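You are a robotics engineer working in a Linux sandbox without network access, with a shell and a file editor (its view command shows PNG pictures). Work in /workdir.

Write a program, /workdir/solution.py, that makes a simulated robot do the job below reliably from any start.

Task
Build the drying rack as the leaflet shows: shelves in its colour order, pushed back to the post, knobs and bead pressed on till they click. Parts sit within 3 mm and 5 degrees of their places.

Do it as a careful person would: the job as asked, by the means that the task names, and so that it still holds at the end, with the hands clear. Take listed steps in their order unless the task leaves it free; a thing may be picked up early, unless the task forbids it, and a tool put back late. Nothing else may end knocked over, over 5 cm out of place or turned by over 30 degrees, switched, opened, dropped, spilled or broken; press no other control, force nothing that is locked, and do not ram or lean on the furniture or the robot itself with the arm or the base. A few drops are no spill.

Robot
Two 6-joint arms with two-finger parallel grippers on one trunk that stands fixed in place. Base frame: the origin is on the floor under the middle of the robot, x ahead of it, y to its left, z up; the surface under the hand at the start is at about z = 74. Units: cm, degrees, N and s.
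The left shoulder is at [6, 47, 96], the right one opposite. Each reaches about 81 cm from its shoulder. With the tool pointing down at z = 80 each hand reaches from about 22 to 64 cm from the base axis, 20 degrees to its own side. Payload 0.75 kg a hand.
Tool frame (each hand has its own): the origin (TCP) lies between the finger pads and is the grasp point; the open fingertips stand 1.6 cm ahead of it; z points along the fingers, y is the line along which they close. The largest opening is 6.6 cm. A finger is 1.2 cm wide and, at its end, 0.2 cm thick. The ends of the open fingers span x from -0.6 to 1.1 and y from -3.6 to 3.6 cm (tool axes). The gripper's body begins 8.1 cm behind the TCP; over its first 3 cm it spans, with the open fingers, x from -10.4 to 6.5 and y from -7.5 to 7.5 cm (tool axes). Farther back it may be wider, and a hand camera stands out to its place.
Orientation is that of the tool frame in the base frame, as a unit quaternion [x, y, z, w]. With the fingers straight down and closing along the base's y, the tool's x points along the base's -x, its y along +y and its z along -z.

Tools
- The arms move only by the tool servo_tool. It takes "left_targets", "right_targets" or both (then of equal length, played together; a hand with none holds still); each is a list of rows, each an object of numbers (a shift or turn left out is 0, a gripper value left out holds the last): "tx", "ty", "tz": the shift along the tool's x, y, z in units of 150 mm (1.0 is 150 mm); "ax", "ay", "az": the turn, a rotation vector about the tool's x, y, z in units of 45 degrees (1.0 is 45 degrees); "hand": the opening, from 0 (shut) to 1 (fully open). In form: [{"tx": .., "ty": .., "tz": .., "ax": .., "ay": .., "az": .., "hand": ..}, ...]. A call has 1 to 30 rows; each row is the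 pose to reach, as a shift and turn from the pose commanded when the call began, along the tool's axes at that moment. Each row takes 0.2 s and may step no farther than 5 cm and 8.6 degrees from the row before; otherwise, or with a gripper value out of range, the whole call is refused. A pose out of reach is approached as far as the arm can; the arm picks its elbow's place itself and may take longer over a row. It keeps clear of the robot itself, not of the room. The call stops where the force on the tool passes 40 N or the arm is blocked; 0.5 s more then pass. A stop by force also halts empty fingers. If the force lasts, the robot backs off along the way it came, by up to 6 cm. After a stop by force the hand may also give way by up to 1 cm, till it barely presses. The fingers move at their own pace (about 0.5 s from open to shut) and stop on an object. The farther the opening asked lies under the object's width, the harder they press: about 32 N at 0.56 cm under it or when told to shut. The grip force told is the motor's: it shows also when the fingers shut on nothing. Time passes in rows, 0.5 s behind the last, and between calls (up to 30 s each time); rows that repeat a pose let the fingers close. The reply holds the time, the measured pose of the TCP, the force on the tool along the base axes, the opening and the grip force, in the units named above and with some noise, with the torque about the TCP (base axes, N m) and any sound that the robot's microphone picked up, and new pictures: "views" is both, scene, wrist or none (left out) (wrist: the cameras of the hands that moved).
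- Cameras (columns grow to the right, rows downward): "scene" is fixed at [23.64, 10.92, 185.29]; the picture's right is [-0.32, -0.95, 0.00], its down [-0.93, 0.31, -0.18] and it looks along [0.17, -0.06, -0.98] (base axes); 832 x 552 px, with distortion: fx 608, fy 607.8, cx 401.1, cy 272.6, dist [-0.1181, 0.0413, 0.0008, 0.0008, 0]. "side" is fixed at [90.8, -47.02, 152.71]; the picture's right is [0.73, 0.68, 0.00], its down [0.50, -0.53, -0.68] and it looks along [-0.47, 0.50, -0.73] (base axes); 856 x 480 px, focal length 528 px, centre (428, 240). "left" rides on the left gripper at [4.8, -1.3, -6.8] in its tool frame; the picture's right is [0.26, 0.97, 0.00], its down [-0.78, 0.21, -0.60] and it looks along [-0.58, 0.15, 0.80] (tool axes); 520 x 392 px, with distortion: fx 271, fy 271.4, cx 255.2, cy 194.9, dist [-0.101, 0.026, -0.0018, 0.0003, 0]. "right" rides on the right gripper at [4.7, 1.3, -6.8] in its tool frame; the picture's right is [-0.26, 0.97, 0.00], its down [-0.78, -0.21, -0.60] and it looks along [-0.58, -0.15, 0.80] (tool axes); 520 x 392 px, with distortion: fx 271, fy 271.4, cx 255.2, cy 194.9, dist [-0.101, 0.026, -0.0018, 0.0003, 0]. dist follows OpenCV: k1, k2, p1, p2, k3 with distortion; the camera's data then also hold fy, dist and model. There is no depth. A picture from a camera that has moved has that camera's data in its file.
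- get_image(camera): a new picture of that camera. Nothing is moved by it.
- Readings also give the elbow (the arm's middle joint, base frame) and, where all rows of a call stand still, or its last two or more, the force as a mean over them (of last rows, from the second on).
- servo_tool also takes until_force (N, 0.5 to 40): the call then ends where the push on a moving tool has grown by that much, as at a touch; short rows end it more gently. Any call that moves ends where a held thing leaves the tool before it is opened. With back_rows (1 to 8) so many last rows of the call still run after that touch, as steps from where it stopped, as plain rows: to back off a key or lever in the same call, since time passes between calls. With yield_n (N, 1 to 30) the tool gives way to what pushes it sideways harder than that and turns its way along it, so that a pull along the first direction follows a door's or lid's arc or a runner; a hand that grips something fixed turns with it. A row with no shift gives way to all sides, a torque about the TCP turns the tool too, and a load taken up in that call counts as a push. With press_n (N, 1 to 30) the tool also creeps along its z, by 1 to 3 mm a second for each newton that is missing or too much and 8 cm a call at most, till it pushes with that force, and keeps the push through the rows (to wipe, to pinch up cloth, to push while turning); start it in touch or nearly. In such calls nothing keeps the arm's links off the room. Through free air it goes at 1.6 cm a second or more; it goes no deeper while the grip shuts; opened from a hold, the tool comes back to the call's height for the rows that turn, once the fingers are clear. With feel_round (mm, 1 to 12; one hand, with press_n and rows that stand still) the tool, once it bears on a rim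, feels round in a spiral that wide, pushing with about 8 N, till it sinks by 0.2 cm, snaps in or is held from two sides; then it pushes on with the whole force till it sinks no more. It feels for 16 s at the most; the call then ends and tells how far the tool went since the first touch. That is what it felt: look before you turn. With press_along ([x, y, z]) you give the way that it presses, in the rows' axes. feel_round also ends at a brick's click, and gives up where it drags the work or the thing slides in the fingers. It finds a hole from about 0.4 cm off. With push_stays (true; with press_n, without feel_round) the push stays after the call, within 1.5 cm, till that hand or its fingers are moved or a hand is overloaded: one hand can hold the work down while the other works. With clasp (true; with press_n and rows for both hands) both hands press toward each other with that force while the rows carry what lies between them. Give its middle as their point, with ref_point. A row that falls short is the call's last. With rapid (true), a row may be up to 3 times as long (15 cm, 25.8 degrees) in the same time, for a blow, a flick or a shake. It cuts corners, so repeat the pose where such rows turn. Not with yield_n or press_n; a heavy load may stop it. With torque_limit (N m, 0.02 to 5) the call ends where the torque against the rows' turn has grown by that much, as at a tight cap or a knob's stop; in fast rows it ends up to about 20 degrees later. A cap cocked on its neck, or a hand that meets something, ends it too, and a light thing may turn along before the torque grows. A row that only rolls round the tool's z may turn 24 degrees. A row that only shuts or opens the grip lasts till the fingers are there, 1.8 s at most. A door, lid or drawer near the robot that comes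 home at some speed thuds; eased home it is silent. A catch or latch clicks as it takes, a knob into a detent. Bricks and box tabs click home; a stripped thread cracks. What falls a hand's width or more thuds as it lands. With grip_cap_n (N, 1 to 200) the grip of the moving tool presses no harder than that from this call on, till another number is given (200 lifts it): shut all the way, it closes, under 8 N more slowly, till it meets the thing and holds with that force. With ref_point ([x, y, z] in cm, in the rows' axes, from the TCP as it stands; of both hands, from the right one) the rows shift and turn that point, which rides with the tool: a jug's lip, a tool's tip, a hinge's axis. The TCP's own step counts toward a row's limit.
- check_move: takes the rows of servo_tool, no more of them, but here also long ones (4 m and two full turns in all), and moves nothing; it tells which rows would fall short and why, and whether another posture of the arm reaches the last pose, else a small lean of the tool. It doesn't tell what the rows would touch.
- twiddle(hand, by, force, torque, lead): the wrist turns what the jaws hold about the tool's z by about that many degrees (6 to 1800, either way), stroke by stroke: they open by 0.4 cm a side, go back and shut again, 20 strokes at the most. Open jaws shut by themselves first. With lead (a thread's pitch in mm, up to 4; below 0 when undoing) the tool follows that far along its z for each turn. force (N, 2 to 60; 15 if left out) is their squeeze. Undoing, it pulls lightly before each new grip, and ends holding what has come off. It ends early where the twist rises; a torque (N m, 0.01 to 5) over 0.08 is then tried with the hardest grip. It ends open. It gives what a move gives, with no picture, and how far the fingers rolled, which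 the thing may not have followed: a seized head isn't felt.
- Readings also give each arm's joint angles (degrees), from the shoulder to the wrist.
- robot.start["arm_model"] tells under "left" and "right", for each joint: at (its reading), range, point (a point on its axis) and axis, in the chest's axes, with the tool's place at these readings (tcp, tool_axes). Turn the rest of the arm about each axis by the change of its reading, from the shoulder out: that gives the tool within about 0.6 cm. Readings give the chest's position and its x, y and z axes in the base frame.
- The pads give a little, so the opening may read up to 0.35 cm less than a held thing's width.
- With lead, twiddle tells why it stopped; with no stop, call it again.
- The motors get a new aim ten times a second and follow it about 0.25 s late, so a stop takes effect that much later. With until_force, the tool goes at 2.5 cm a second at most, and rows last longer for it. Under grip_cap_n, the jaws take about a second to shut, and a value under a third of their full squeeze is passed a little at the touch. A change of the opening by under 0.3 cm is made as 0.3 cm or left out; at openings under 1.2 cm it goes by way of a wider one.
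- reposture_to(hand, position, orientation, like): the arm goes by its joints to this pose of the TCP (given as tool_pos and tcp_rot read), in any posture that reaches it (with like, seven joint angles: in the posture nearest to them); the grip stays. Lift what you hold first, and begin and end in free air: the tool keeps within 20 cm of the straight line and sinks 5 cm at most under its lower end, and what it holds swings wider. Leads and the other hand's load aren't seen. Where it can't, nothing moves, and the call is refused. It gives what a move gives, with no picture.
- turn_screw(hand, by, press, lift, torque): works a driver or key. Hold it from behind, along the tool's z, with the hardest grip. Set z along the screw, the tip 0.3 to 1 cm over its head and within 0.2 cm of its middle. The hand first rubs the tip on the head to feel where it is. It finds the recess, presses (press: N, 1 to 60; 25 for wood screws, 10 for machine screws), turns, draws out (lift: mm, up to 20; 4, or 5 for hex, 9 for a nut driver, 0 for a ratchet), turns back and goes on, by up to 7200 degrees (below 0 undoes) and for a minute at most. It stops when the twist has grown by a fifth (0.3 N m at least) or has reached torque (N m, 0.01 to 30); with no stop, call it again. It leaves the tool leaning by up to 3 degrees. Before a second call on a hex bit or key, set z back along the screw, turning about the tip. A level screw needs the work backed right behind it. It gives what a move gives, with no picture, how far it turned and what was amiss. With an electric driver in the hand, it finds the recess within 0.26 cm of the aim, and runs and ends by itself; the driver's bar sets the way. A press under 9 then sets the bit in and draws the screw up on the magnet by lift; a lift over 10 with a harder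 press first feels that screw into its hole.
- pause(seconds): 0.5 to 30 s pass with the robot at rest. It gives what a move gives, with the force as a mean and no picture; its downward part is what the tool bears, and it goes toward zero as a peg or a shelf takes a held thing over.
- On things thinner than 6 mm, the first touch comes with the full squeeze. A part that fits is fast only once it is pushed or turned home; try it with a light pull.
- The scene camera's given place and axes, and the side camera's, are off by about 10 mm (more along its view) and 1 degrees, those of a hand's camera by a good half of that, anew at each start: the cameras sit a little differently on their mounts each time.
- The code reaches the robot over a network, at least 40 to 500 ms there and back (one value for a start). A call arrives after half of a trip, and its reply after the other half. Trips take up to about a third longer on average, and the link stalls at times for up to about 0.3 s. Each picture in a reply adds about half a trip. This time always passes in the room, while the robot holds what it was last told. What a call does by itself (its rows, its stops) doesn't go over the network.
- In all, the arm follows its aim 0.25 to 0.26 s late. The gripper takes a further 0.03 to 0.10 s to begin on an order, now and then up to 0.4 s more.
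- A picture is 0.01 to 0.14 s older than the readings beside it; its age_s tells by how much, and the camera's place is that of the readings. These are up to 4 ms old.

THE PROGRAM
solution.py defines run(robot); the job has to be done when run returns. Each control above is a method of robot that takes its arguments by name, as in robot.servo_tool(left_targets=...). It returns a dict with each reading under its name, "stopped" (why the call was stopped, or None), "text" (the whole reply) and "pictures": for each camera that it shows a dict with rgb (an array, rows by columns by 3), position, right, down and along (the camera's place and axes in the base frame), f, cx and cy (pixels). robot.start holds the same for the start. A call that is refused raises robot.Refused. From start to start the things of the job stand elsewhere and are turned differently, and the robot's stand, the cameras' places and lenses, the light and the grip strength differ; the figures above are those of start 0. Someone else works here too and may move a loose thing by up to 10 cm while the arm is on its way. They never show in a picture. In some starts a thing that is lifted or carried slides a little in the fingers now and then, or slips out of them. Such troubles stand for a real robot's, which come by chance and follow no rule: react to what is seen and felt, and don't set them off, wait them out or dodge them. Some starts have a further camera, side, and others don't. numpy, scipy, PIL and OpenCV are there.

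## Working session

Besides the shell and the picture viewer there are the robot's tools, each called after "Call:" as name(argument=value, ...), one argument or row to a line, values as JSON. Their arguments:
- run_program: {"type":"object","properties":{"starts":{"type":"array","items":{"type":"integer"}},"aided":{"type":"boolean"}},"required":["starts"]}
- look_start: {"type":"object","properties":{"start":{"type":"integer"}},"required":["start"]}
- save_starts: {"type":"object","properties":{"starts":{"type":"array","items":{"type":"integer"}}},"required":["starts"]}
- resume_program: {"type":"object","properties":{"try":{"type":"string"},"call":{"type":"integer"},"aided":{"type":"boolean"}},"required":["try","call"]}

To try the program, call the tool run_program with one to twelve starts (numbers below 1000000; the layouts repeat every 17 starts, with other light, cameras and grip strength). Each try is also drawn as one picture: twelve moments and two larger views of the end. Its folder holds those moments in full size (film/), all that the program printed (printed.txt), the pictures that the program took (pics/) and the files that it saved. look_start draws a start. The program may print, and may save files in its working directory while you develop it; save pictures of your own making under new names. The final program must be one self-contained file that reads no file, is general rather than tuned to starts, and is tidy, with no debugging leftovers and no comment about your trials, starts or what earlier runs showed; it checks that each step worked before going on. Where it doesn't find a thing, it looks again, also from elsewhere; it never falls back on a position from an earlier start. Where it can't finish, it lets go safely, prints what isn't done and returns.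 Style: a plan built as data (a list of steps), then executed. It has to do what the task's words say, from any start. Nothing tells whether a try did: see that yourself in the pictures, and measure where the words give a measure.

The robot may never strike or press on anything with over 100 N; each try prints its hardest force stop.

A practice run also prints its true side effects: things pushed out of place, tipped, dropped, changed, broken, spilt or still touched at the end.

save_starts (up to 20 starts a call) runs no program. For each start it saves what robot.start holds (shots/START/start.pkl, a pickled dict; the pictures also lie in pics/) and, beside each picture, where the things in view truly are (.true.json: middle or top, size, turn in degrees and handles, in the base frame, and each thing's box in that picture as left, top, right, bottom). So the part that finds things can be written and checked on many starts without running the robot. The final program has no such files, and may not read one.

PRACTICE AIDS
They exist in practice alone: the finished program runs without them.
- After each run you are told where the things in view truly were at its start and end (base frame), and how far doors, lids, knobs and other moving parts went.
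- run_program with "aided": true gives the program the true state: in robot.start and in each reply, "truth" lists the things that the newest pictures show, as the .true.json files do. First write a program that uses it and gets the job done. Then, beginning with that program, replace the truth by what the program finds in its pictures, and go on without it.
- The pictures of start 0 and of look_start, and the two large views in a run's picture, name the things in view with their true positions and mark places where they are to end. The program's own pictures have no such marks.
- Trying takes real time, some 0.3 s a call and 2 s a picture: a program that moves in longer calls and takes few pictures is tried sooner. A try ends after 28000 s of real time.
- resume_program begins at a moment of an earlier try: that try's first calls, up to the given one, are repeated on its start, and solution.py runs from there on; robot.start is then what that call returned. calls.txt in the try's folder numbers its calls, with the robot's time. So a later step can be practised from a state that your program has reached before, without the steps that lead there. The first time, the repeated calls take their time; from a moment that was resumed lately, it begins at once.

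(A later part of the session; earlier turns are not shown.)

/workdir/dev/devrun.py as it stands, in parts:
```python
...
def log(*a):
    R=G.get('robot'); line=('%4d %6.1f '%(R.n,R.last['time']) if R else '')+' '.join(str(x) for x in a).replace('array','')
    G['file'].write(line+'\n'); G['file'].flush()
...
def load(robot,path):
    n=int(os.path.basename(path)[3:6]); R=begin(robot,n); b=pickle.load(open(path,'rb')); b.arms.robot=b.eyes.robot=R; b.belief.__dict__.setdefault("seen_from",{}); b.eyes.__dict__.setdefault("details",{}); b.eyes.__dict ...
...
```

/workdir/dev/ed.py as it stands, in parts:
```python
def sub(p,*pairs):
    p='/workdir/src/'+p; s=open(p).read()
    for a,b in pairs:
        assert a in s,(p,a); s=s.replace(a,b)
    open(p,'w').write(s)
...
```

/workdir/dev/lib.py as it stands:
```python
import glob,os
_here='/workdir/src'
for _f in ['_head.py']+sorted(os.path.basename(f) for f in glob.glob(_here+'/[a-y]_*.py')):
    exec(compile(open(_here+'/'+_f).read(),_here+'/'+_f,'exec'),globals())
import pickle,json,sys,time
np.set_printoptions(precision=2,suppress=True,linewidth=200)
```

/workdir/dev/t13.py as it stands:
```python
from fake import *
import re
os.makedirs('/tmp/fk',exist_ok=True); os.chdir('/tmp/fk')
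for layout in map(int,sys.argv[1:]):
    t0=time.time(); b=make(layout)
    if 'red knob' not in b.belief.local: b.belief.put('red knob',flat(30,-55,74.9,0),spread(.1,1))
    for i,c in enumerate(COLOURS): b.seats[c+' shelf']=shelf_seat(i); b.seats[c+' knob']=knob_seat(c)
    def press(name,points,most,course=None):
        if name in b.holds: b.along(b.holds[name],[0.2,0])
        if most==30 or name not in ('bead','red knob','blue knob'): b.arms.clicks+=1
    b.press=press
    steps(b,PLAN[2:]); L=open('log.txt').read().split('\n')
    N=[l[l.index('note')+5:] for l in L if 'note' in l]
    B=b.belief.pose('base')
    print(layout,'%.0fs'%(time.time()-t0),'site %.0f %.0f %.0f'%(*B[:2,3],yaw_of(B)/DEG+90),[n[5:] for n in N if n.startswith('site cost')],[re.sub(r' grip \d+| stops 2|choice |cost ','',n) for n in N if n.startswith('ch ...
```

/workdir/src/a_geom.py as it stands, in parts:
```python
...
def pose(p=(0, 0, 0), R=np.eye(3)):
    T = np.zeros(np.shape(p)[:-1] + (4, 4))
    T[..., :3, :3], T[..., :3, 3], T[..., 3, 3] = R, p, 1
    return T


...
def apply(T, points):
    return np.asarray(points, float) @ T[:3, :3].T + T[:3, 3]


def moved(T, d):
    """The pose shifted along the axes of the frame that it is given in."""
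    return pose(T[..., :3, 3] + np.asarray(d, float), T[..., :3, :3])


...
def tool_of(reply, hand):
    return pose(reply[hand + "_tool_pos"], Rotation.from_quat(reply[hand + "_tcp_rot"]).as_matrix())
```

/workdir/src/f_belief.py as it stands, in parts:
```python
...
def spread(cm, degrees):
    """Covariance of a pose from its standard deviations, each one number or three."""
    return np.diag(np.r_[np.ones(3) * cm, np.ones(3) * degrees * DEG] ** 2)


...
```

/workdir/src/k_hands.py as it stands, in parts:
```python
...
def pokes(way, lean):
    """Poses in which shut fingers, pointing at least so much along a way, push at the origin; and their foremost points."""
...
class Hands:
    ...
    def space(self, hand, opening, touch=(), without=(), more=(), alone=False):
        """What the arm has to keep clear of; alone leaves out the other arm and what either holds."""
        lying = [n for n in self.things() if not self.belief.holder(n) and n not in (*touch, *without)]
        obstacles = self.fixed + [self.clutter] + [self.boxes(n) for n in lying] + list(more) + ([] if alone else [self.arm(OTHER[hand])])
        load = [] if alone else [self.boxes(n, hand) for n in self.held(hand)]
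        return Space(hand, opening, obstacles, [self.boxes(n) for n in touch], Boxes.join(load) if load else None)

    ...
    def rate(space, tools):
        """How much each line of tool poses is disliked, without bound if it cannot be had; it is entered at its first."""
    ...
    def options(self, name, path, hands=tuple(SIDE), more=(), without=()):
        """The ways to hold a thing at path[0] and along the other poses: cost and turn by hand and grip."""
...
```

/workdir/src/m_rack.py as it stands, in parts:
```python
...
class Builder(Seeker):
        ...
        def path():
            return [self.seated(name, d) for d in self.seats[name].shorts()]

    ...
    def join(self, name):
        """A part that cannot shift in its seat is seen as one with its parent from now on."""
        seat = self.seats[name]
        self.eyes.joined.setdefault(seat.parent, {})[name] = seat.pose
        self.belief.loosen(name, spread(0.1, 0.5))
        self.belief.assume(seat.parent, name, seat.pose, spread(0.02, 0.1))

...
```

```bash
cd /workdir; cat dev/summ.py; cat dev/x6.py | head -80; cat dev/lg.sh; cat dev/rp.py
```

```text
import sys,re
import os; ALL=os.environ.get('ALL')
for d in sys.argv[1:]:
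    out=[]; cur=None
    for l in open(d+'/log.txt'):
        if ' STEP ' in l:
            cur=dict(name=l.split('STEP ')[1].strip(),n=int(l[:4]),t=float(l[5:12]),peck=0,wig=0,poke=0,grip=0,notes=[],N=None,end=0); out.append(cur)
        if cur is None: continue
        try: cur['end']=float(l[5:12])
        except ValueError: pass
        cur['peck']+='note peck' in l; cur['wig']+='wiggled' in l; cur['poke']+='miss poke' in l; cur['grip']+='note grip' in l
        if '  press ' in l: cur['N']=l.split('press ')[1].split()[0]
        if 'heard' in l: cur['notes'].append(re.findall("heard': '([^']*)",l)[0])
        if 'stopped in' in l: cur['notes'].append('STOP')
        if 'TROUBLE' in l: cur['notes'].append('T:'+l.split('TROUBLE ')[1].strip()[:50])
    sh=lambda n:n.replace(' panel','P').replace(' shelf','S').replace(' knob','K').replace('left','L').replace('right','R')
    print(d.split('/')[-1],'; '.join('%s@%d %ds'%(sh(c['name']),c['n'],c['end']-c['t'])+''.join(' %s%d'%(k[:2] if k!='wig' else 'w',c[k]) for k in('grip','peck','wig','poke') if c[k]>(k in('grip','peck')))+(' N'+c['N'] if c['N'] else '')+(' '+','.join(dict.fromkeys(c['notes'])) if c['notes'] else '') for c in out if ALL or c['grip']>1+(c['name']=='base')*2 or c['peck']>2 or c['wig']>2 or c['poke']>2 or any(n[:2] in('T:','ST') for n in c['notes'])))
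from devrun import *
def axes(b,h):
    y=unit(b.arms.tool(h.hand)[:3,1]*[1,1,0]); return np.cross(y,EZ),y
def foot(b,h):
    e=-b.arms.miss(h.hand,b.tool_for(h,b.short(h)),b.nose(h)); return np.array(axes(b,h))@e
def pivot(b,h): return offset(inv(h.take@h.grip.tool),b.belief.local[h.name])[4]/DEG
def poses_of(b,h,middle,offs,leans):
    A=np.array(axes(b,h)); f=apply(middle,b.nose(h))
    leans=np.zeros((len(offs),2)) if leans is None else leans
    return [pose(f+np.array(o)@A,rot(np.cross(EZ,np.array(l)@A)*DEG))@pose(-f)@middle for o,l in zip(offs,leans)]
def sweep(b,h,middle,offs,newtons,leans=None):
    nose=b.nose(h); path=b.arms.readings(h.hand,poses_of(b,h,middle,offs,leans),nose,-EZ)
    b.arms.run(h.hand,path+np.outer(np.ones(len(path))*newtons,b.arms.strained(h.hand,path[0],nose,-EZ)),free=False)
def spiral(radii,step=0.95,t=0): return np.array([r*heading(step*k+t)[:2] for k,r in enumerate(radii)])
def resight(b,h,cams):
    b.belief.loosen('post',b.eyes.in_fingers('post',spread((0.03,0.005,0.03),(0.1,2,0.1)))); b.sight(h,cams)
def trial(b,h,cams,kind,rng):
    gate=b.seats['post'].gates[0]; aside=rng.normal(0,0.03,2); t=rng.uniform(0,6.3); n=0; info=''
    b.aim(h,gate,aside,cams); p0=pivot(b,h); f0=foot(b,h)
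    if kind.startswith('tilt'):
        lean=abs(int(kind[4:])); d=np.array([np.sign(int(kind[4:])),0])
        for shorts,free in ((np.linspace(b.short(h),2.7,8),True),(np.linspace(2.7,1.5,6)[1:],False)):
            ks=np.linspace(0,1,9)[1:] if free else np.ones(5)
            b.arms.run(h.hand,b.arms.readings(h.hand,[poses_of(b,h,b.tool_for(h,s,aside),[-0.2*d*k],[lean*d*k])[0] for s,k in zip(shorts,ks)]),free=free)
        k=np.arange(26); offs=np.outer(np.interp(k,[0,11,20,25],[-0.1,0.6,0.5,0.2]),d)+np.outer(0.35*np.sin(k*np.pi/2.5)*np.interp(k,[12,24],[1,0]),d[::-1])
        f1=foot(b,h); s1=b.short(h)
        sweep(b,h,b.tool_for(h,min(s1,1.8),aside),offs,2.0,np.outer(np.interp(k,[0,11,23],[lean,lean,0]),d))
    else:
        if kind.startswith('soft'):
            b.arms.run(h.hand,b.arms.readings(h.hand,[b.tool_for(h,s,aside) for s in np.linspace(b.short(h),1.7,8)[1:]],b.nose(h),-EZ),free=False)
        else:
            b.along(h,np.linspace(b.short(h),1.4,6)[1:],aside)
            if b.short(h)>2.0: b.along(h,np.linspace(b.short(h),1.4,6)[1:],aside)
        f1=foot(b,h); s1=b.short(h); here=moved(b.arms.tool(h.hand),-EZ*max(0,s1-1.9))
        if s1<1.5: kind=kind[:4]+'land'
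        elif kind=='hardsight': resight(b,h,cams); info='seen %s %.1f'%(foot(b,h),pivot(b,h)-p0); b.wiggle(h,gate,aside,t)
        elif kind=='softsight':
            resight(b,h,cams); info='seen %s %.1f'%(foot(b,h),pivot(b,h)-p0)
            sweep(b,h,b.tool_for(h,min(b.short(h),1.9),aside),spiral(np.r_[np.linspace(0.15,0.5,19),np.linspace(0.45,0,7)],t=t),1.6)
        elif kind[4:]=='wide': sweep(b,h,here,spiral(np.r_[np.linspace(0.15,0.55,19),np.linspace(0.5,0,7)],t=t),1.6)
        elif kind[4:]=='small': sweep(b,h,here,spiral(np.r_[np.linspace(0.08,0.3,22),np.linspace(0.25,0,4)],t=t),np.linspace(1,2.5,26))
        elif kind[4:]=='zig':
            k=np.arange(26); sweep(b,h,here,np.c_[np.interp(k,[0,7,20,25],[0,0.35,-0.35,0]),0.45*np.sin(k*np.pi/2.5)*(k<25)],1.6)
        elif kind[4:]=='feel':
            T=b.arms.tool(h.hand); r=b.arms.robot.servo_tool(**{h.hand+'_targets':[{'tx':0.0}]*3},press_n=4,feel_round=5,press_along=[float(v) for v in -T[2,:3]])
            b.arms.read(r); b.arms.lead[h.hand].forget()
    s2=b.short(h); resight(b,h,cams)
    if 1.35<b.short(h)<1.7:
        b.along(h,np.linspace(b.short(h),1.0,4)[1:],aside); resight(b,h,cams)
    log('RESULT',kind,int(b.short(h)<1.35),n,'%.2f %.2f %.2f'%(s1,s2,b.short(h)),'%.1f'%(pivot(b,h)-p0),f0,f1,foot(b,h),info)
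    return b.short(h)<1.35
KINDSX=['hardsight','hardwide','softwide','softsmall','softzig','softsight','softfeel','tilt+10','tilt+5','tilt-6']
def experiment(b,rounds):
    rng=np.random.default_rng(int(time.time()*1000)%100000); h=None
    for kind in [k for r in range(rounds) for k in rng.permutation(KINDSX)]:
        try:
            if h is None:
                more=[KINDS[n].boxes.at(b.seated(n)) for n in ('left panel','right panel')]
                h=b.fetch('post',more=more); cams=b.bring(h)
            inside=trial(b,h,cams,str(kind),rng)
            if inside and (abs(pivot(b,h))>4 or abs(apply(inv(b.belief.local['post']),FINGERTIP)[2]-apply(h.grip.tool,FINGERTIP)[2])>0.5):
                b.advance(h,b.seats['post'].gates[0],0.1,(0,0),cams); b.leave(h,cams); h=None
        except (Trouble,b.arms.robot.Refused) as e:
            log('TROUBLE',kind,e)
            if 'post' not in b.holds or b.arms.opening[b.holds['post'].hand]<0.5: break
def run(robot):
    if robot.start['time']>1: b,step=resume(robot); rounds=1
    else: b=Worker(begin(robot)); steps(b,PLAN[:3]); rounds=4
    try: experiment(b,rounds)
    except Exception: log(traceback.format_exc()); print('crashed')
    finish()
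# usage: lg.sh run step-regex next-regex [grep -v pattern]
awk "/STEP $2/{f=1;next} /STEP /{f=0} f" /workdir/runs/$1/log.txt | grep -v "${3:- see }" | sed "s/ sd \[.*//; s/  */ /g; s/\[ /[/g; s/ \]/]/g; s/'//g; s/[()]//g; s/, / /g" | cut -c1-${W:-150}
"""Open-loop replay of a recorded run."""
from devrun import *
import devrun
class Replay:
    class Refused(Exception): pass
    def __init__(s,run,n):
        s.d='/workdir/runs/'+run; s.C={c[0]:c for c in pickle.load(open(s.d+'/calls.pkl','rb'))}; s.n=n
        pics=sorted((f for f in glob.glob(s.d+'/pics/*.png') if not os.path.basename(f).startswith('000')),key=lambda f:int(os.path.basename(f).split('_')[0]))
        s.pics=dict(zip([k for k,c in s.C.items() if c[1]=='get_image'],pics))
        s.start=[c[3] for k,c in s.C.items() if k<=n and 'time' in c[3]][-1]
    def pic(s,n):
        p=json.load(open(s.pics[n][:-3]+'json')); p['rgb']=cv2.imread(s.pics[n])[...,::-1].copy(); return p
    def step(s,kind,**kw):
        s.n+=1; c=s.C[s.n]; assert c[1]==kind and (kind!='get_image' or kw==c[2]),('diverged',s.n,kind,c[1])
        return dict(c[3],pictures={kw['camera']:s.pic(s.n)} if kind=='get_image' else {})
    def get_image(s,**kw): return s.step('get_image',**kw)
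    def servo_tool(s,**kw): return s.step('servo_tool',**kw)
def at(run,step,out='/tmp/rp'):
    f=glob.glob(f'/workdir/runs/{run}/ck_*_{step.replace(" ","_")}.pkl')[0]; n=int(os.path.basename(f).split('_')[1])
    os.makedirs(out,exist_ok=True); os.chdir(out); P=Replay(run,n); R=begin(P,n); b=pickle.load(open(f,'rb')); b.arms.robot=b.eyes.robot=R; b.arms.reply=P.start
    if not hasattr(b.eyes,'joined'):
        b.eyes.joined={}; b.eyes.gains={}
        for name in b.seats:
            if b.placed(name) and (name=='bead' or not b.is_level(name)): b.join(name)
    return b,P,R
def skip(b,P,R,n):
    """Feed the readings up to call n."""
    while P.n<n:
        P.n+=1; R.n+=1
        if 'time' in P.C[P.n][3]: b.arms.read(P.C[P.n][3])
def view(b,P,R,n):
    skip(b,P,R,n-1); P.n=R.n=n-1; cam=P.C[n][2]['camera']; return cam,b.eyes.picture(cam)
```

```bash
cd /workdir; ls runs/041_start82 | head -40 | tr '\n' ' '; ls runs/041_start82/film | tr '\n' ' '; echo; for r in runs/03[6-9]_* runs/04[01]_*; do n=$(basename $r); s=$(W=200 bash dev/lg.sh $n check | grep "seat" | awk '{printf "%s %s | ", substr($4,1,1), $(NF-4)}'); [ -n "$s" ] && echo $n $s; done; W=125 bash dev/lg.sh 041_start82 check | head -20
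```

```text
calls.pkl calls.txt ck_000_survey.pkl ck_009_leaflet.pkl ck_010_base.pkl ck_038_left_panel.pkl ck_067_right_panel.pkl ck_098_post.pkl ck_145_push.pkl ck_145_yoke.pkl ck_174_rod.pkl ck_241_bead.pkl ck_310_blue_shelf.pkl ck_365_blue_knob.pkl ck_414_green_shelf.pkl ck_450_green_knob.pkl ck_497_yellow_shelf.pkl ck_533_yellow_knob.pkl ck_572_red_shelf.pkl ck_614_red_knob.pkl ck_682_check.pkl ck_696_end.pkl film film.png log.txt ov pics printed.txt solution.py 00_0s.png 01_63s.png 02_86s.png 03_127s.png 04_187s.png 05_274s.png 06_342s.png 07_472s.png 08_649s.png 09_848s.png 10_944s.png 11_1060s.png 
036_start55 r -0.02 | b -0.02 | g 0.04 | y -0.1 | r 0.14 |
039_start62 r 0.01 | b 0.1 | g -0.11 | y 0.32 | r 0.13 | r -0.01 |
039_start65 r 0.03 | b 0.07 | g 0.15 | y 0.16 | r -0.37 | r 0.02 | r 0. |
040_start67 r 0.01 | b 0.36 | g 0.57 | y 0.43 | r -0.16 | r 0.02 | g 0.13 | y 0.05 | r 0.1 |
040_start74 r -0.04 | b 0.09 | g 0.25 | y -0.2 | r -0.19 | r -0.06 | r -0.06 | g 0.12 | y 0.03 | r 0.01 |
040_start80 r -0.05 | b -0.12 | g 0.31 | y 0.24 | r 0.09 | r -0.06 | g 0.02 | y 0.17 |
041_start76 b 0.09 | g 0.01 | y 0.5 | r 0.11 | r 0.01 | r -0.03 | b 0.08 | g 0.01 | y 0.22 | r 0.1 | r -0.05 | b 0.07 | g 0. | y 0.08 | r 0.1 | r -0.06 |
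041_start82 b 0.1 | g 0.19 | y 0.16 | r 0.04 | r -0.07 |
041_start86 b -0.13 | g 0.27 | y -0.05 | r -0.05 | r -0.04 | r -0.05 | b -0.12 | g 0.29 | y -0.04 | r -0.05 | r -0.06 | b -0.12 | g 0.29 | y -0.03 | r -0.06 | r -0.06 | b -0.13 | g 0.06 | y -0.03 | r -0.05 | r -0.07 |
 688 1049.0 seat blue shelf [0. 0.1 -0.04 0.06 -0.26 -0.98]
 690 1049.0 seat green shelf [-0.06 0.19 -0.04 -0.09 -0.09 -0.45]
 692 1049.0 seat yellow shelf [0.1 0.16 -0.04 -0.04 -0.12 -0.14]
 694 1049.0 seat red shelf [-0.02 0.04 -0.04 -0.01 -0.14 0.95]
 696 1049.0 seat rod [-0.15 -0.07 -0.07 -0.02 -0.04 0.52]
```

```bash
cd /workdir; cat > dev/t76.py <<'E'
import sys,re,glob
for d in sys.argv[1:]:
    out={}; step=''
    for l in open(d+'/log.txt'):
        if ' STEP ' in l:
            step=l.split('STEP ')[1].strip()
            if 'knob' in step: out.setdefault(step.split()[0],[]).append('K')
            if step=='check':
                for v in out.values(): v.append('C')
        m=re.search(r'seat (\w+) shelf \[(.*?)\]',l)
        if m: out.setdefault(m[1],[]).append('%.2f'%float(m[2].split()[1]))
        if 'miss poke' in l and ('shelf' in step or 'knob' in step): out.setdefault(step.split()[0],[]).append('p')
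        if 'heard' in l and 'knob' in step and out[step.split()[0]][-1]!='!': out[step.split()[0]].append('!')
    if out: print(d.split('/')[-1],' | '.join(k[0]+' '+' '.join(v) for k,v in out.items()))
E
python dev/t76.py runs/03[6-9]_* runs/04[01]_*
```

```text
036_start55 b -0.12 K -0.24 p ! -0.60 p -0.07 C -0.02 | g -0.05 K ! -0.15 C 0.04 | y -0.07 K ! -0.11 C -0.10 | r 0.02 K -0.22 p ! -0.55 p 0.03 C 0.14
036_start59 b -0.04 K ! -0.27 p 0.00
039_start62 b -0.22 K -0.26 p ! -0.21 p -0.21 p 0.02 C 0.10 | g -0.06 K ! -0.14 C -0.11 | y 0.06 K ! -0.23 p 0.03 C 0.32 | r 0.08 K 0.32 p ! -0.21 p 0.10 C 0.13
039_start65 b -0.10 K ! 0.03 C 0.07 | g -0.17 K ! -0.51 p 0.07 C 0.15 | y -0.02 K ! 0.06 C 0.16 | r 0.04 K 0.02 p ! -0.05 C -0.37 0.00
040_start67 b 0.00 K 0.03 p ! -0.13 C 0.36 | g -0.17 K ! -0.34 p -0.06 C 0.57 0.13 | y 0.01 K 0.00 p ! -0.04 C 0.43 0.05 | r 0.20 K 0.19 p ! 0.20 C -0.16 0.10
040_start74 b 0.07 K -0.58 p ! -0.91 p 0.07 C 0.09 | g -0.05 K ! 0.20 C 0.25 0.12 | y -0.14 K 0.05 p ! -0.14 C -0.20 0.03 | r 0.13 K 0.33 p ! 0.33 C -0.19 0.01
040_start75 b -0.10 K ! -0.06 | g -0.04 K
040_start80 b 0.09 K 0.01 p ! 0.09 C -0.12 | g 0.25 K ! 0.31 C 0.31 0.02 | y 0.04 K ! -0.01 C 0.24 0.17 | r 0.00 K 0.14 p ! -0.24 p 0.09 C 0.09
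041_start76 b -0.06 K ! 0.06 C 0.09 0.08 0.07 | g 0.02 K -0.31 p ! -0.41 p -0.11 C 0.01 0.01 0.00 | y -0.22 K ! 0.40 C 0.50 0.22 0.08 | r -0.03 K 0.14 p ! -0.33 p 0.13 C 0.11 0.10 0.10
041_start79 b 0.08 K ! -0.16
041_start82 b 0.11 K ! -0.51 p 0.17 C 0.10 | g -0.07 K ! -0.23 p 0.09 C 0.19 | y -0.02 K ! 0.08 C 0.16 | r 0.03 K ! -0.15 p 0.05 C 0.04
041_start85 b 0.08 K ! -0.55
041_start86 b 0.02 K 0.08 p ! -0.04 C -0.13 -0.12 -0.12 -0.13 | g 0.09 K ! 0.20 C 0.27 0.29 0.29 0.06 | y -0.07 K ! -0.03 C -0.05 -0.04 -0.03 -0.03 | r 0.07 K 0.01 p ! -0.51 p 0.29 C -0.05 -0.05 -0.06 -0.05
```

```bash
cd /workdir; cat > dev/t77.py <<'E'
from devrun import *
for run in sys.argv[1:]:
    f=glob.glob(f'/workdir/runs/{run}/ck_*_check.pkl')
    if not f: continue
    n=int(os.path.basename(f[0]).split('_')[1]); b=pickle.load(open(f[0],'rb')); B=inv(b.belief.pose('base'))
    C=[c for c in pickle.load(open(f'/workdir/runs/{run}/calls.pkl','rb')) if c[0]>n and c[1]=='servo_tool']
    for i,c in enumerate(C):
        h=[k for k in c[2] if 'targets' in k][0].split('_')[0]
        if c[2][h+'_targets']==[{'hand':0.0}] and c[3][h+'_grip_width']>2:
            P=[apply(B@tool_of(k[3],h),FINGERTIP) for k in C[i-1:i+3]]
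            print(run,c[0],h,'z %.1f'%P[1][2],'tool z',(B@tool_of(c[3],h))[:3,2].round(2),'moves',*np.diff(P,axis=0).round(2),np.round(c[3][h+'_joint angles']))
E
cd dev; python t77.py 039_start62 039_start65 040_start67 040_start74 040_start80 041_start76 041_start86; W=140 bash lg.sh 040_start67 check | head -30
```

```text
040_start67 818 left z 5.1 tool z [ 0.01  0.48 -0.88] moves [ 0.   -0.    0.01] [ 0.04 -0.52  0.23] [ 0.02 -0.03  0.01] [ 68.  45.   0.  71. -32.  56.  89.]
040_start67 833 right z 8.3 tool z [-0.02  0.15 -0.99] moves [-0.03  0.01 -0.07] [-0.08 -0.37  0.2 ] [-0.05 -0.07  0.14] [60. 40.  0. 69. -8. 66. 65.]
040_start74 862 left z 5.3 tool z [-0.02  0.51 -0.86] moves [-0.    0.03 -0.  ] [-0.03 -0.11  0.04] [-0.05 -0.    0.  ] [ 69.  50.   0.  62. -34.  61.  82.]
040_start80 852 right z 5.4 tool z [-0.02  0.57 -0.82] moves [-0.03  0.04  0.01] [-0.06 -0.21  0.05] [-0.04 -0.09  0.01] [ 68.  45.   0.  73. -40.  57.  93.]
040_start80 868 left z 8.4 tool z [ 0.01  0.16 -0.99] moves [ 0.04 -0.02 -0.04] [-0.05 -0.03 -0.01] [-0.06 -0.23 -0.03] [59. 45.  0. 58. -7. 71. 58.]
041_start76 715 left z 8.3 tool z [ 0.01  0.12 -0.99] moves [ 0.03  0.01 -0.02] [-0.09 -0.3   0.03] [ 0.04 -0.07  0.01] [58. 37.  0. 74. -7. 65. 63.]
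041_start76 750 left z 8.3 tool z [ 0.    0.12 -0.99] moves [ 0.   -0.01  0.  ] [-0.01 -0.12  0.09] [-0.03  0.    0.  ] [58. 36.  0. 75. -7. 65. 63.]
041_start86 882 right z 5.2 tool z [ 0.01  0.53 -0.85] moves [ 0.01  0.01 -0.  ] [ 0.02 -0.02 -0.01] [0. 0. 0.] [ 71.  50.   0.  61. -35.  62.  87.]
041_start86 920 right z 5.1 tool z [ 0.01  0.53 -0.85] moves [ 0.01  0.   -0.01] [ 0.01 -0.01  0.  ] [ 0.02 -0.29  0.01] [ 70.  50.   0.  61. -35.  62.  87.]
041_start86 946 right z 5.3 tool z [ 0.01  0.53 -0.85] moves [-0.04 -0.03  0.02] [ 0.   -0.19  0.02] [ 0.    0.01 -0.  ] [ 71.  50.   0.  61. -35.  62.  87.]
 791 1060.1 seat rod [-0.41 0.01 -0.07 -0.07 0.67 0.8]
 793 1060.1 seat blue shelf [0.01 0.36 0.07 0.03 -0.34 0.68]
 795 1060.1 seat green shelf [-0.01 0.57 0.05 -0.14 -0.24 0.89]
 797 1060.1 seat yellow shelf [0.01 0.43 0.06 0.12 -0.03 0.18]
 799 1060.1 seat red shelf [0.02 -0.16 0.03 0.18 0.02 -0.2]
 806 1072.2 miss poke [0.04 -0.1 0.11]
 809 1075.3 seat rod [-0.07 0.02 -0.08 -0.04 0.58 0.7]
 816 1087.3 miss take [0.02 0.11 -0.14]
 818 1089.8 note grip green shelf 3.29 for 3.38 force 28.9
 823 1095.7 seat green shelf [-0.01 0.13 0.03 -0.14 -0.21 1.01]
 831 1109.8 miss take [0.14 -0.12 -0.05]
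 833 1111.8 note grip yellow shelf 3.29 for 3.38 force 28.4
 838 1117.2 seat yellow shelf [-0. 0.05 0.02 0.14 -0.14 -0.25]
 844 1126.2 miss poke [0.06 -0. -0.07]
 847 1129.3 seat red shelf [0.01 0.1 0.03 0.37 0.15 -0.12]
```

```bash
cd /workdir; cat > dev/t78.py <<'E'
from devrun import *
for f in sorted(glob.glob('/workdir/runs/0[34]*/ck_*_blue_shelf.pkl'))[-16:]:
    b=pickle.load(open(f,'rb'))
    try:
        for n in list(b.seats)[6:]: b.belief.put(n,b.seats[n].pose,spread(0.01,0.01),b.seats[n].parent)
        B=b.belief.pose('base'); way=-B[:3,1]; p=apply(b.belief.pose('post')[:3,3]*0+B if 0 else B,(0,POST_Y+POST[0],12.4))
        tools,tips=pokes(way,0.05); L=np.stack([moved(tools,p-way*k) for k in (2.5,0)],1)
        c=[round(b.rate(b.space(h,0,['post'],alone=True),L).min(),1) for h in SIDE]
        o=[round(min([v[0] for v in b.options(k+' shelf',[b.belief.pose(k+' shelf')]).values()],default=np.inf),1) for k in COLOURS]
        print(f.split('/')[3],B[:2,3].round(1),'post poke',*c,'pinch',*o)
    except Exception as e: print(f,repr(e))
E
cd dev; python t78.py
```

```text
034_start71 [44.8 13.9] post poke 2.8 inf pinch inf 1.2 0.0 0.0
034_start73 [45.4 -8.9] post poke inf inf pinch inf 1.1 0.0 0.0
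034_start78 [45.  -0.4] post poke inf inf pinch inf 1.1 0.0 0.0
036_start55 [46.1  5.5] post poke inf inf pinch inf 1.1 0.0 0.0
036_start59 [45.3  6.3] post poke inf inf pinch inf 1.1 0.0 0.0
039_start62 [45.1  4.5] post poke inf inf pinch inf 1.1 0.0 0.0
039_start65 [44.3 -5.8] post poke inf inf pinch inf 1.1 0.0 0.0
040_start67 [44.7 -1.8] post poke inf inf pinch inf 1.1 0.0 0.0
040_start74 [46.  -4.4] post poke inf inf pinch inf 1.1 0.0 0.0
040_start75 [46.  1.] post poke inf inf pinch inf 1.1 0.0 0.0
040_start80 [46.  -0.4] post poke inf inf pinch inf 1.1 0.0 0.0
041_start76 [44.6  4.7] post poke inf inf pinch inf 1.1 0.0 0.0
041_start79 [44.7  4.9] post poke inf inf pinch inf 1.1 0.0 0.0
041_start82 [44.5 -5.9] post poke inf inf pinch inf 1.1 0.0 0.0
041_start85 [43.9  3.6] post poke inf inf pinch inf 1.1 0.0 0.0
041_start86 [44.6  4.3] post poke inf inf pinch inf 1.1 0.0 0.0
```

```bash
cd /workdir; cat > dev/t78.py <<'E'
from devrun import *
for f in sorted(glob.glob('/workdir/runs/0[34]*/ck_*_blue_shelf.pkl'))[-16::2]:
    b=pickle.load(open(f,'rb')); B=b.belief.pose('base'); out=[]
    best=lambda n:round(float(min([v[0] for v in b.options(n,[b.belief.pose(n)]).values()],default=np.inf)),1)
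    for n in list(b.seats)[6:]:
        b.belief.put(n,b.seats[n].pose,spread(0.01,0.01),b.seats[n].parent)
        if 'knob' in n: out.append((best('blue shelf'),best('post')))
    print(f.split('/')[3],B[:2,3].round(1),out)
E
cd dev; python t78.py
```

```text
034_start71 [44.8 13.9] [(0.1, 0.1), (0.1, 0.1), (1.2, 0.1), (inf, 1.7)]
034_start78 [45.  -0.4] [(0.0, 6.0), (0.0, 6.0), (1.1, 6.0), (inf, inf)]
036_start59 [45.3  6.3] [(0.0, 1.0), (0.0, 1.0), (1.1, 1.0), (inf, 8.5)]
039_start65 [44.3 -5.8] [(0.0, 0.4), (0.0, 0.4), (1.1, 0.4), (inf, 6.4)]
040_start74 [46.  -4.4] [(0.0, 5.5), (0.0, 5.5), (1.1, 5.5), (inf, inf)]
040_start80 [46.  -0.4] [(0.0, 10.8), (0.0, 10.8), (1.2, 10.8), (inf, inf)]
041_start79 [44.7  4.9] [(0.1, 3.9), (0.1, 3.9), (1.2, 3.9), (inf, inf)]
041_start85 [43.9  3.6] [(0.0, 1.5), (0.0, 1.5), (1.1, 1.5), (inf, inf)]
```

```bash
cd /workdir/dev; cat ed.py; grep -n "nose" devrun.py | head; cat > t79.py <<'E'
import sys,re,glob,numpy as np
for d in sys.argv[1:]:
    out=[]; step=''; last=None
    for l in open(d+'/log.txt'):
        if ' STEP ' in l: step=l.split('STEP ')[1].strip(); last=None
        if ' nose ' in l and ' see ' not in l: last=l
        if '  press ' in l and last and ('knob' in step or 'bead' in step):
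            out.append(step[:2]+' '+re.sub(r'\s+',' ',last.split('nose')[1])[:34]); last=None
    if out: print(d.split('/')[-1],' | '.join(out))
E
python t79.py ../runs/039_* ../runs/04[01]_*; grep -n "def short" -A8 devrun.py; grep -n "check" devrun.py t13.py fake.py
```

```text
def sub(p,*pairs):
    p='/workdir/src/'+p; s=open(p).read()
    for a,b in pairs:
        assert a in s,(p,a); s=s.replace(a,b)
    open(p,'w').write(s)
def between(p,a,b,new):
    p='/workdir/src/'+p; s=open(p).read(); i=s.index(a); j=s.index(b,i) if b else len(s)
    open(p,'w').write(s[:i]+new+s[j:])
29:    elif kind=='nose':
30:        b,h=a; seat=b.seats[h.name]; P=b.belief.pose('nose','mouth')@inv(h.put); sh=b.short(h); S=seat.before(sh)
31:        log('  nose %5.2f'%sh,apply(P,seat.nose)-apply(S,seat.nose),offset(S,P)[3:]/DEG,b.arms.reply[h.hand+'_contact_force'],'lean %.2f'%(b.way(h.name)@(b.belief.pose(seat.parent)-b.belief.pose('base')@b.in_rack(seat.parent))[:3,3]),'sd',np.sqrt(np.diag((lambda L:L@b.belief.doubt('nose','mouth')@L.T)(lever(apply(P,seat.nose)-(P@h.put)[:3,3])))[:3]))
039_start62 be  0.68 [-0.2 0.08 -0. ] [0.53 0.34  | bl  0.63 [0.03 0. 0. ] [-0.48 -0.18 - | gr  0.46 [-0.01 -0.01 -0. ] [-0.21 0. | ye  0.24 [-0. 0.05 0. ] [ 3.82 0.42 - | re  0.24 [-0.03 -0.02 0. ] [-0.28 0.1
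039_start65 be  0.61 [ 0.03 0.05 -0. ] [ 0.02 -0. | bl  0.45 [ 0.03 -0.04 -0. ] [-0.22 0. | gr  0.20 [ 0.04 0.02 -0. ] [ 4.26 -0. | ye  0.54 [-0.01 -0.02 0. ] [ 2.52 3.8 | re  0.59 [ 0. -0.02 -0. ] [-0.36 0.15
040_start67 be  0.33 [-0.03 -0. 0. ] [-0.11 0.22  | bl  0.49 [ 0.02 0.05 -0. ] [ 0.1 -0.0 | gr  0.27 [ 0.02 -0.09 0. ] [-0.12 -0. | ye  0.17 [ 0.02 0.02 -0. ] [2.44 0.91 | re  0.50 [ 0.06 0.01 -0. ] [-0.27 -0.
040_start74 be  0.57 [-0.02 0.15 0. ] [-0.37 0.53 | bl  0.10 [0.03 0.04 0. ] [5.3 0.56 0. | gr  0.72 [ 0.02 -0.01 0. ] [-1.18 -0. | ye  0.48 [-0.07 0.11 -0. ] [ 0.16 -0. | re  0.53 [ 0.06 -0.02 0. ] [ 0.07 -0.
040_start75 be  0.70 [-0. 0.29 0. ] [-0.75 1.28 1 | bl  0.59 [ 0.02 -0.03 -0. ] [-0.04 -0
040_start80 be  0.62 [-0.01 0.04 0. ] [-0.06 -0.0 | bl  0.36 [ 0.02 0.02 -0. ] [4.23 0.57 | gr  0.62 [-0.09 -0.01 0. ] [-0.46 0.2 | ye  0.16 [-0. 0.07 0. ] [5.28 0.21 0. | re  0.14 [0. 0. 0.] [-0. -0.68 -0.58]
041_start76 be  0.61 [ 0.02 0.16 -0. ] [-0.12 -0. | bl  0.43 [-0.01 0.01 0. ] [-1.07 0.27 | gr  0.21 [-0.01 -0.04 0. ] [ 4.82 -0. | ye  0.34 [ 0.01 0.04 -0. ] [6.25 0.09 | re  0.57 [ 0.03 -0.01 0. ] [-0.19 -0.
041_start77 be  0.63 [-0. -0.16 0. ] [-0.71 -0.05
041_start79 be  0.64 [-0. 0.1 0. ] [-0.1 -0.01 2. | bl  0.08 [ 0.03 -0.01 -0. ] [3.65 0.1
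041_start82 be  0.46 [0.02 0.1 0. ] [-0.08 -0.04  | bl  0.59 [-0. 0.12 -0. ] [ 6.11 -0.15 | gr  0.09 [-0.01 0.09 -0. ] [ 3.98 -0. | ye  0.51 [ 0.05 0.03 -0. ] [-0.16 0.2 | re  0.65 [ 0.03 -0.03 0. ] [0.04 0.1 
041_start85 be  0.54 [0.09 0.59 0. ] [-1.07 0.75  | be  0.78 [ 0.03 0.06 -0. ] [ 0.23 -0. | bl  0.23 [-0.01 0.06 -0. ] [ 6.17 -0.
041_start86 be  0.76 [ 0.06 0.1 -0. ] [ 0.1 -0.11 | be  0.70 [-0.01 0.09 -0. ] [-0.38 0.2 | bl  0.23 [0.02 0.06 0. ] [ 2.28 -0.69 | gr  0.57 [-0.01 -0.02 0. ] [ 0.51 0.1 | ye  0.52 [ 0. -0.03 -0. ] [ 0.22 0.04 | re  0.46 [ 0.06 0.03 -0. ] [-0.33 -0.
95:def short(step): return SHORT.get(step.text,step.text.replace('fit the ',''))
96-def steps(b,plan):
97-    try:
98-        for step in plan:
99-            save(b,short(step)); log('STEP',short(step))
100-            if b.perform(step): log('GIVE UP'); b.give_up(); print('failed',step.text); break
101-    except Exception as e:
102-        log(traceback.format_exc()); print('crashed',step.text,repr(e))
103-    finish()
devrun.py:1:"""Development harness: tracing, truth start, checkpoints."""
devrun.py:93:SHORT={'look over the table':'survey','read the leaflet':'leaflet','set the base straight':'base','press the bead on':'bead','make room for the shelves':'push','check the rack':'check','take the hands away':'end'}
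devrun.py:105:    """The newest checkpoint that was saved at the moment this resumed try begins."""
```

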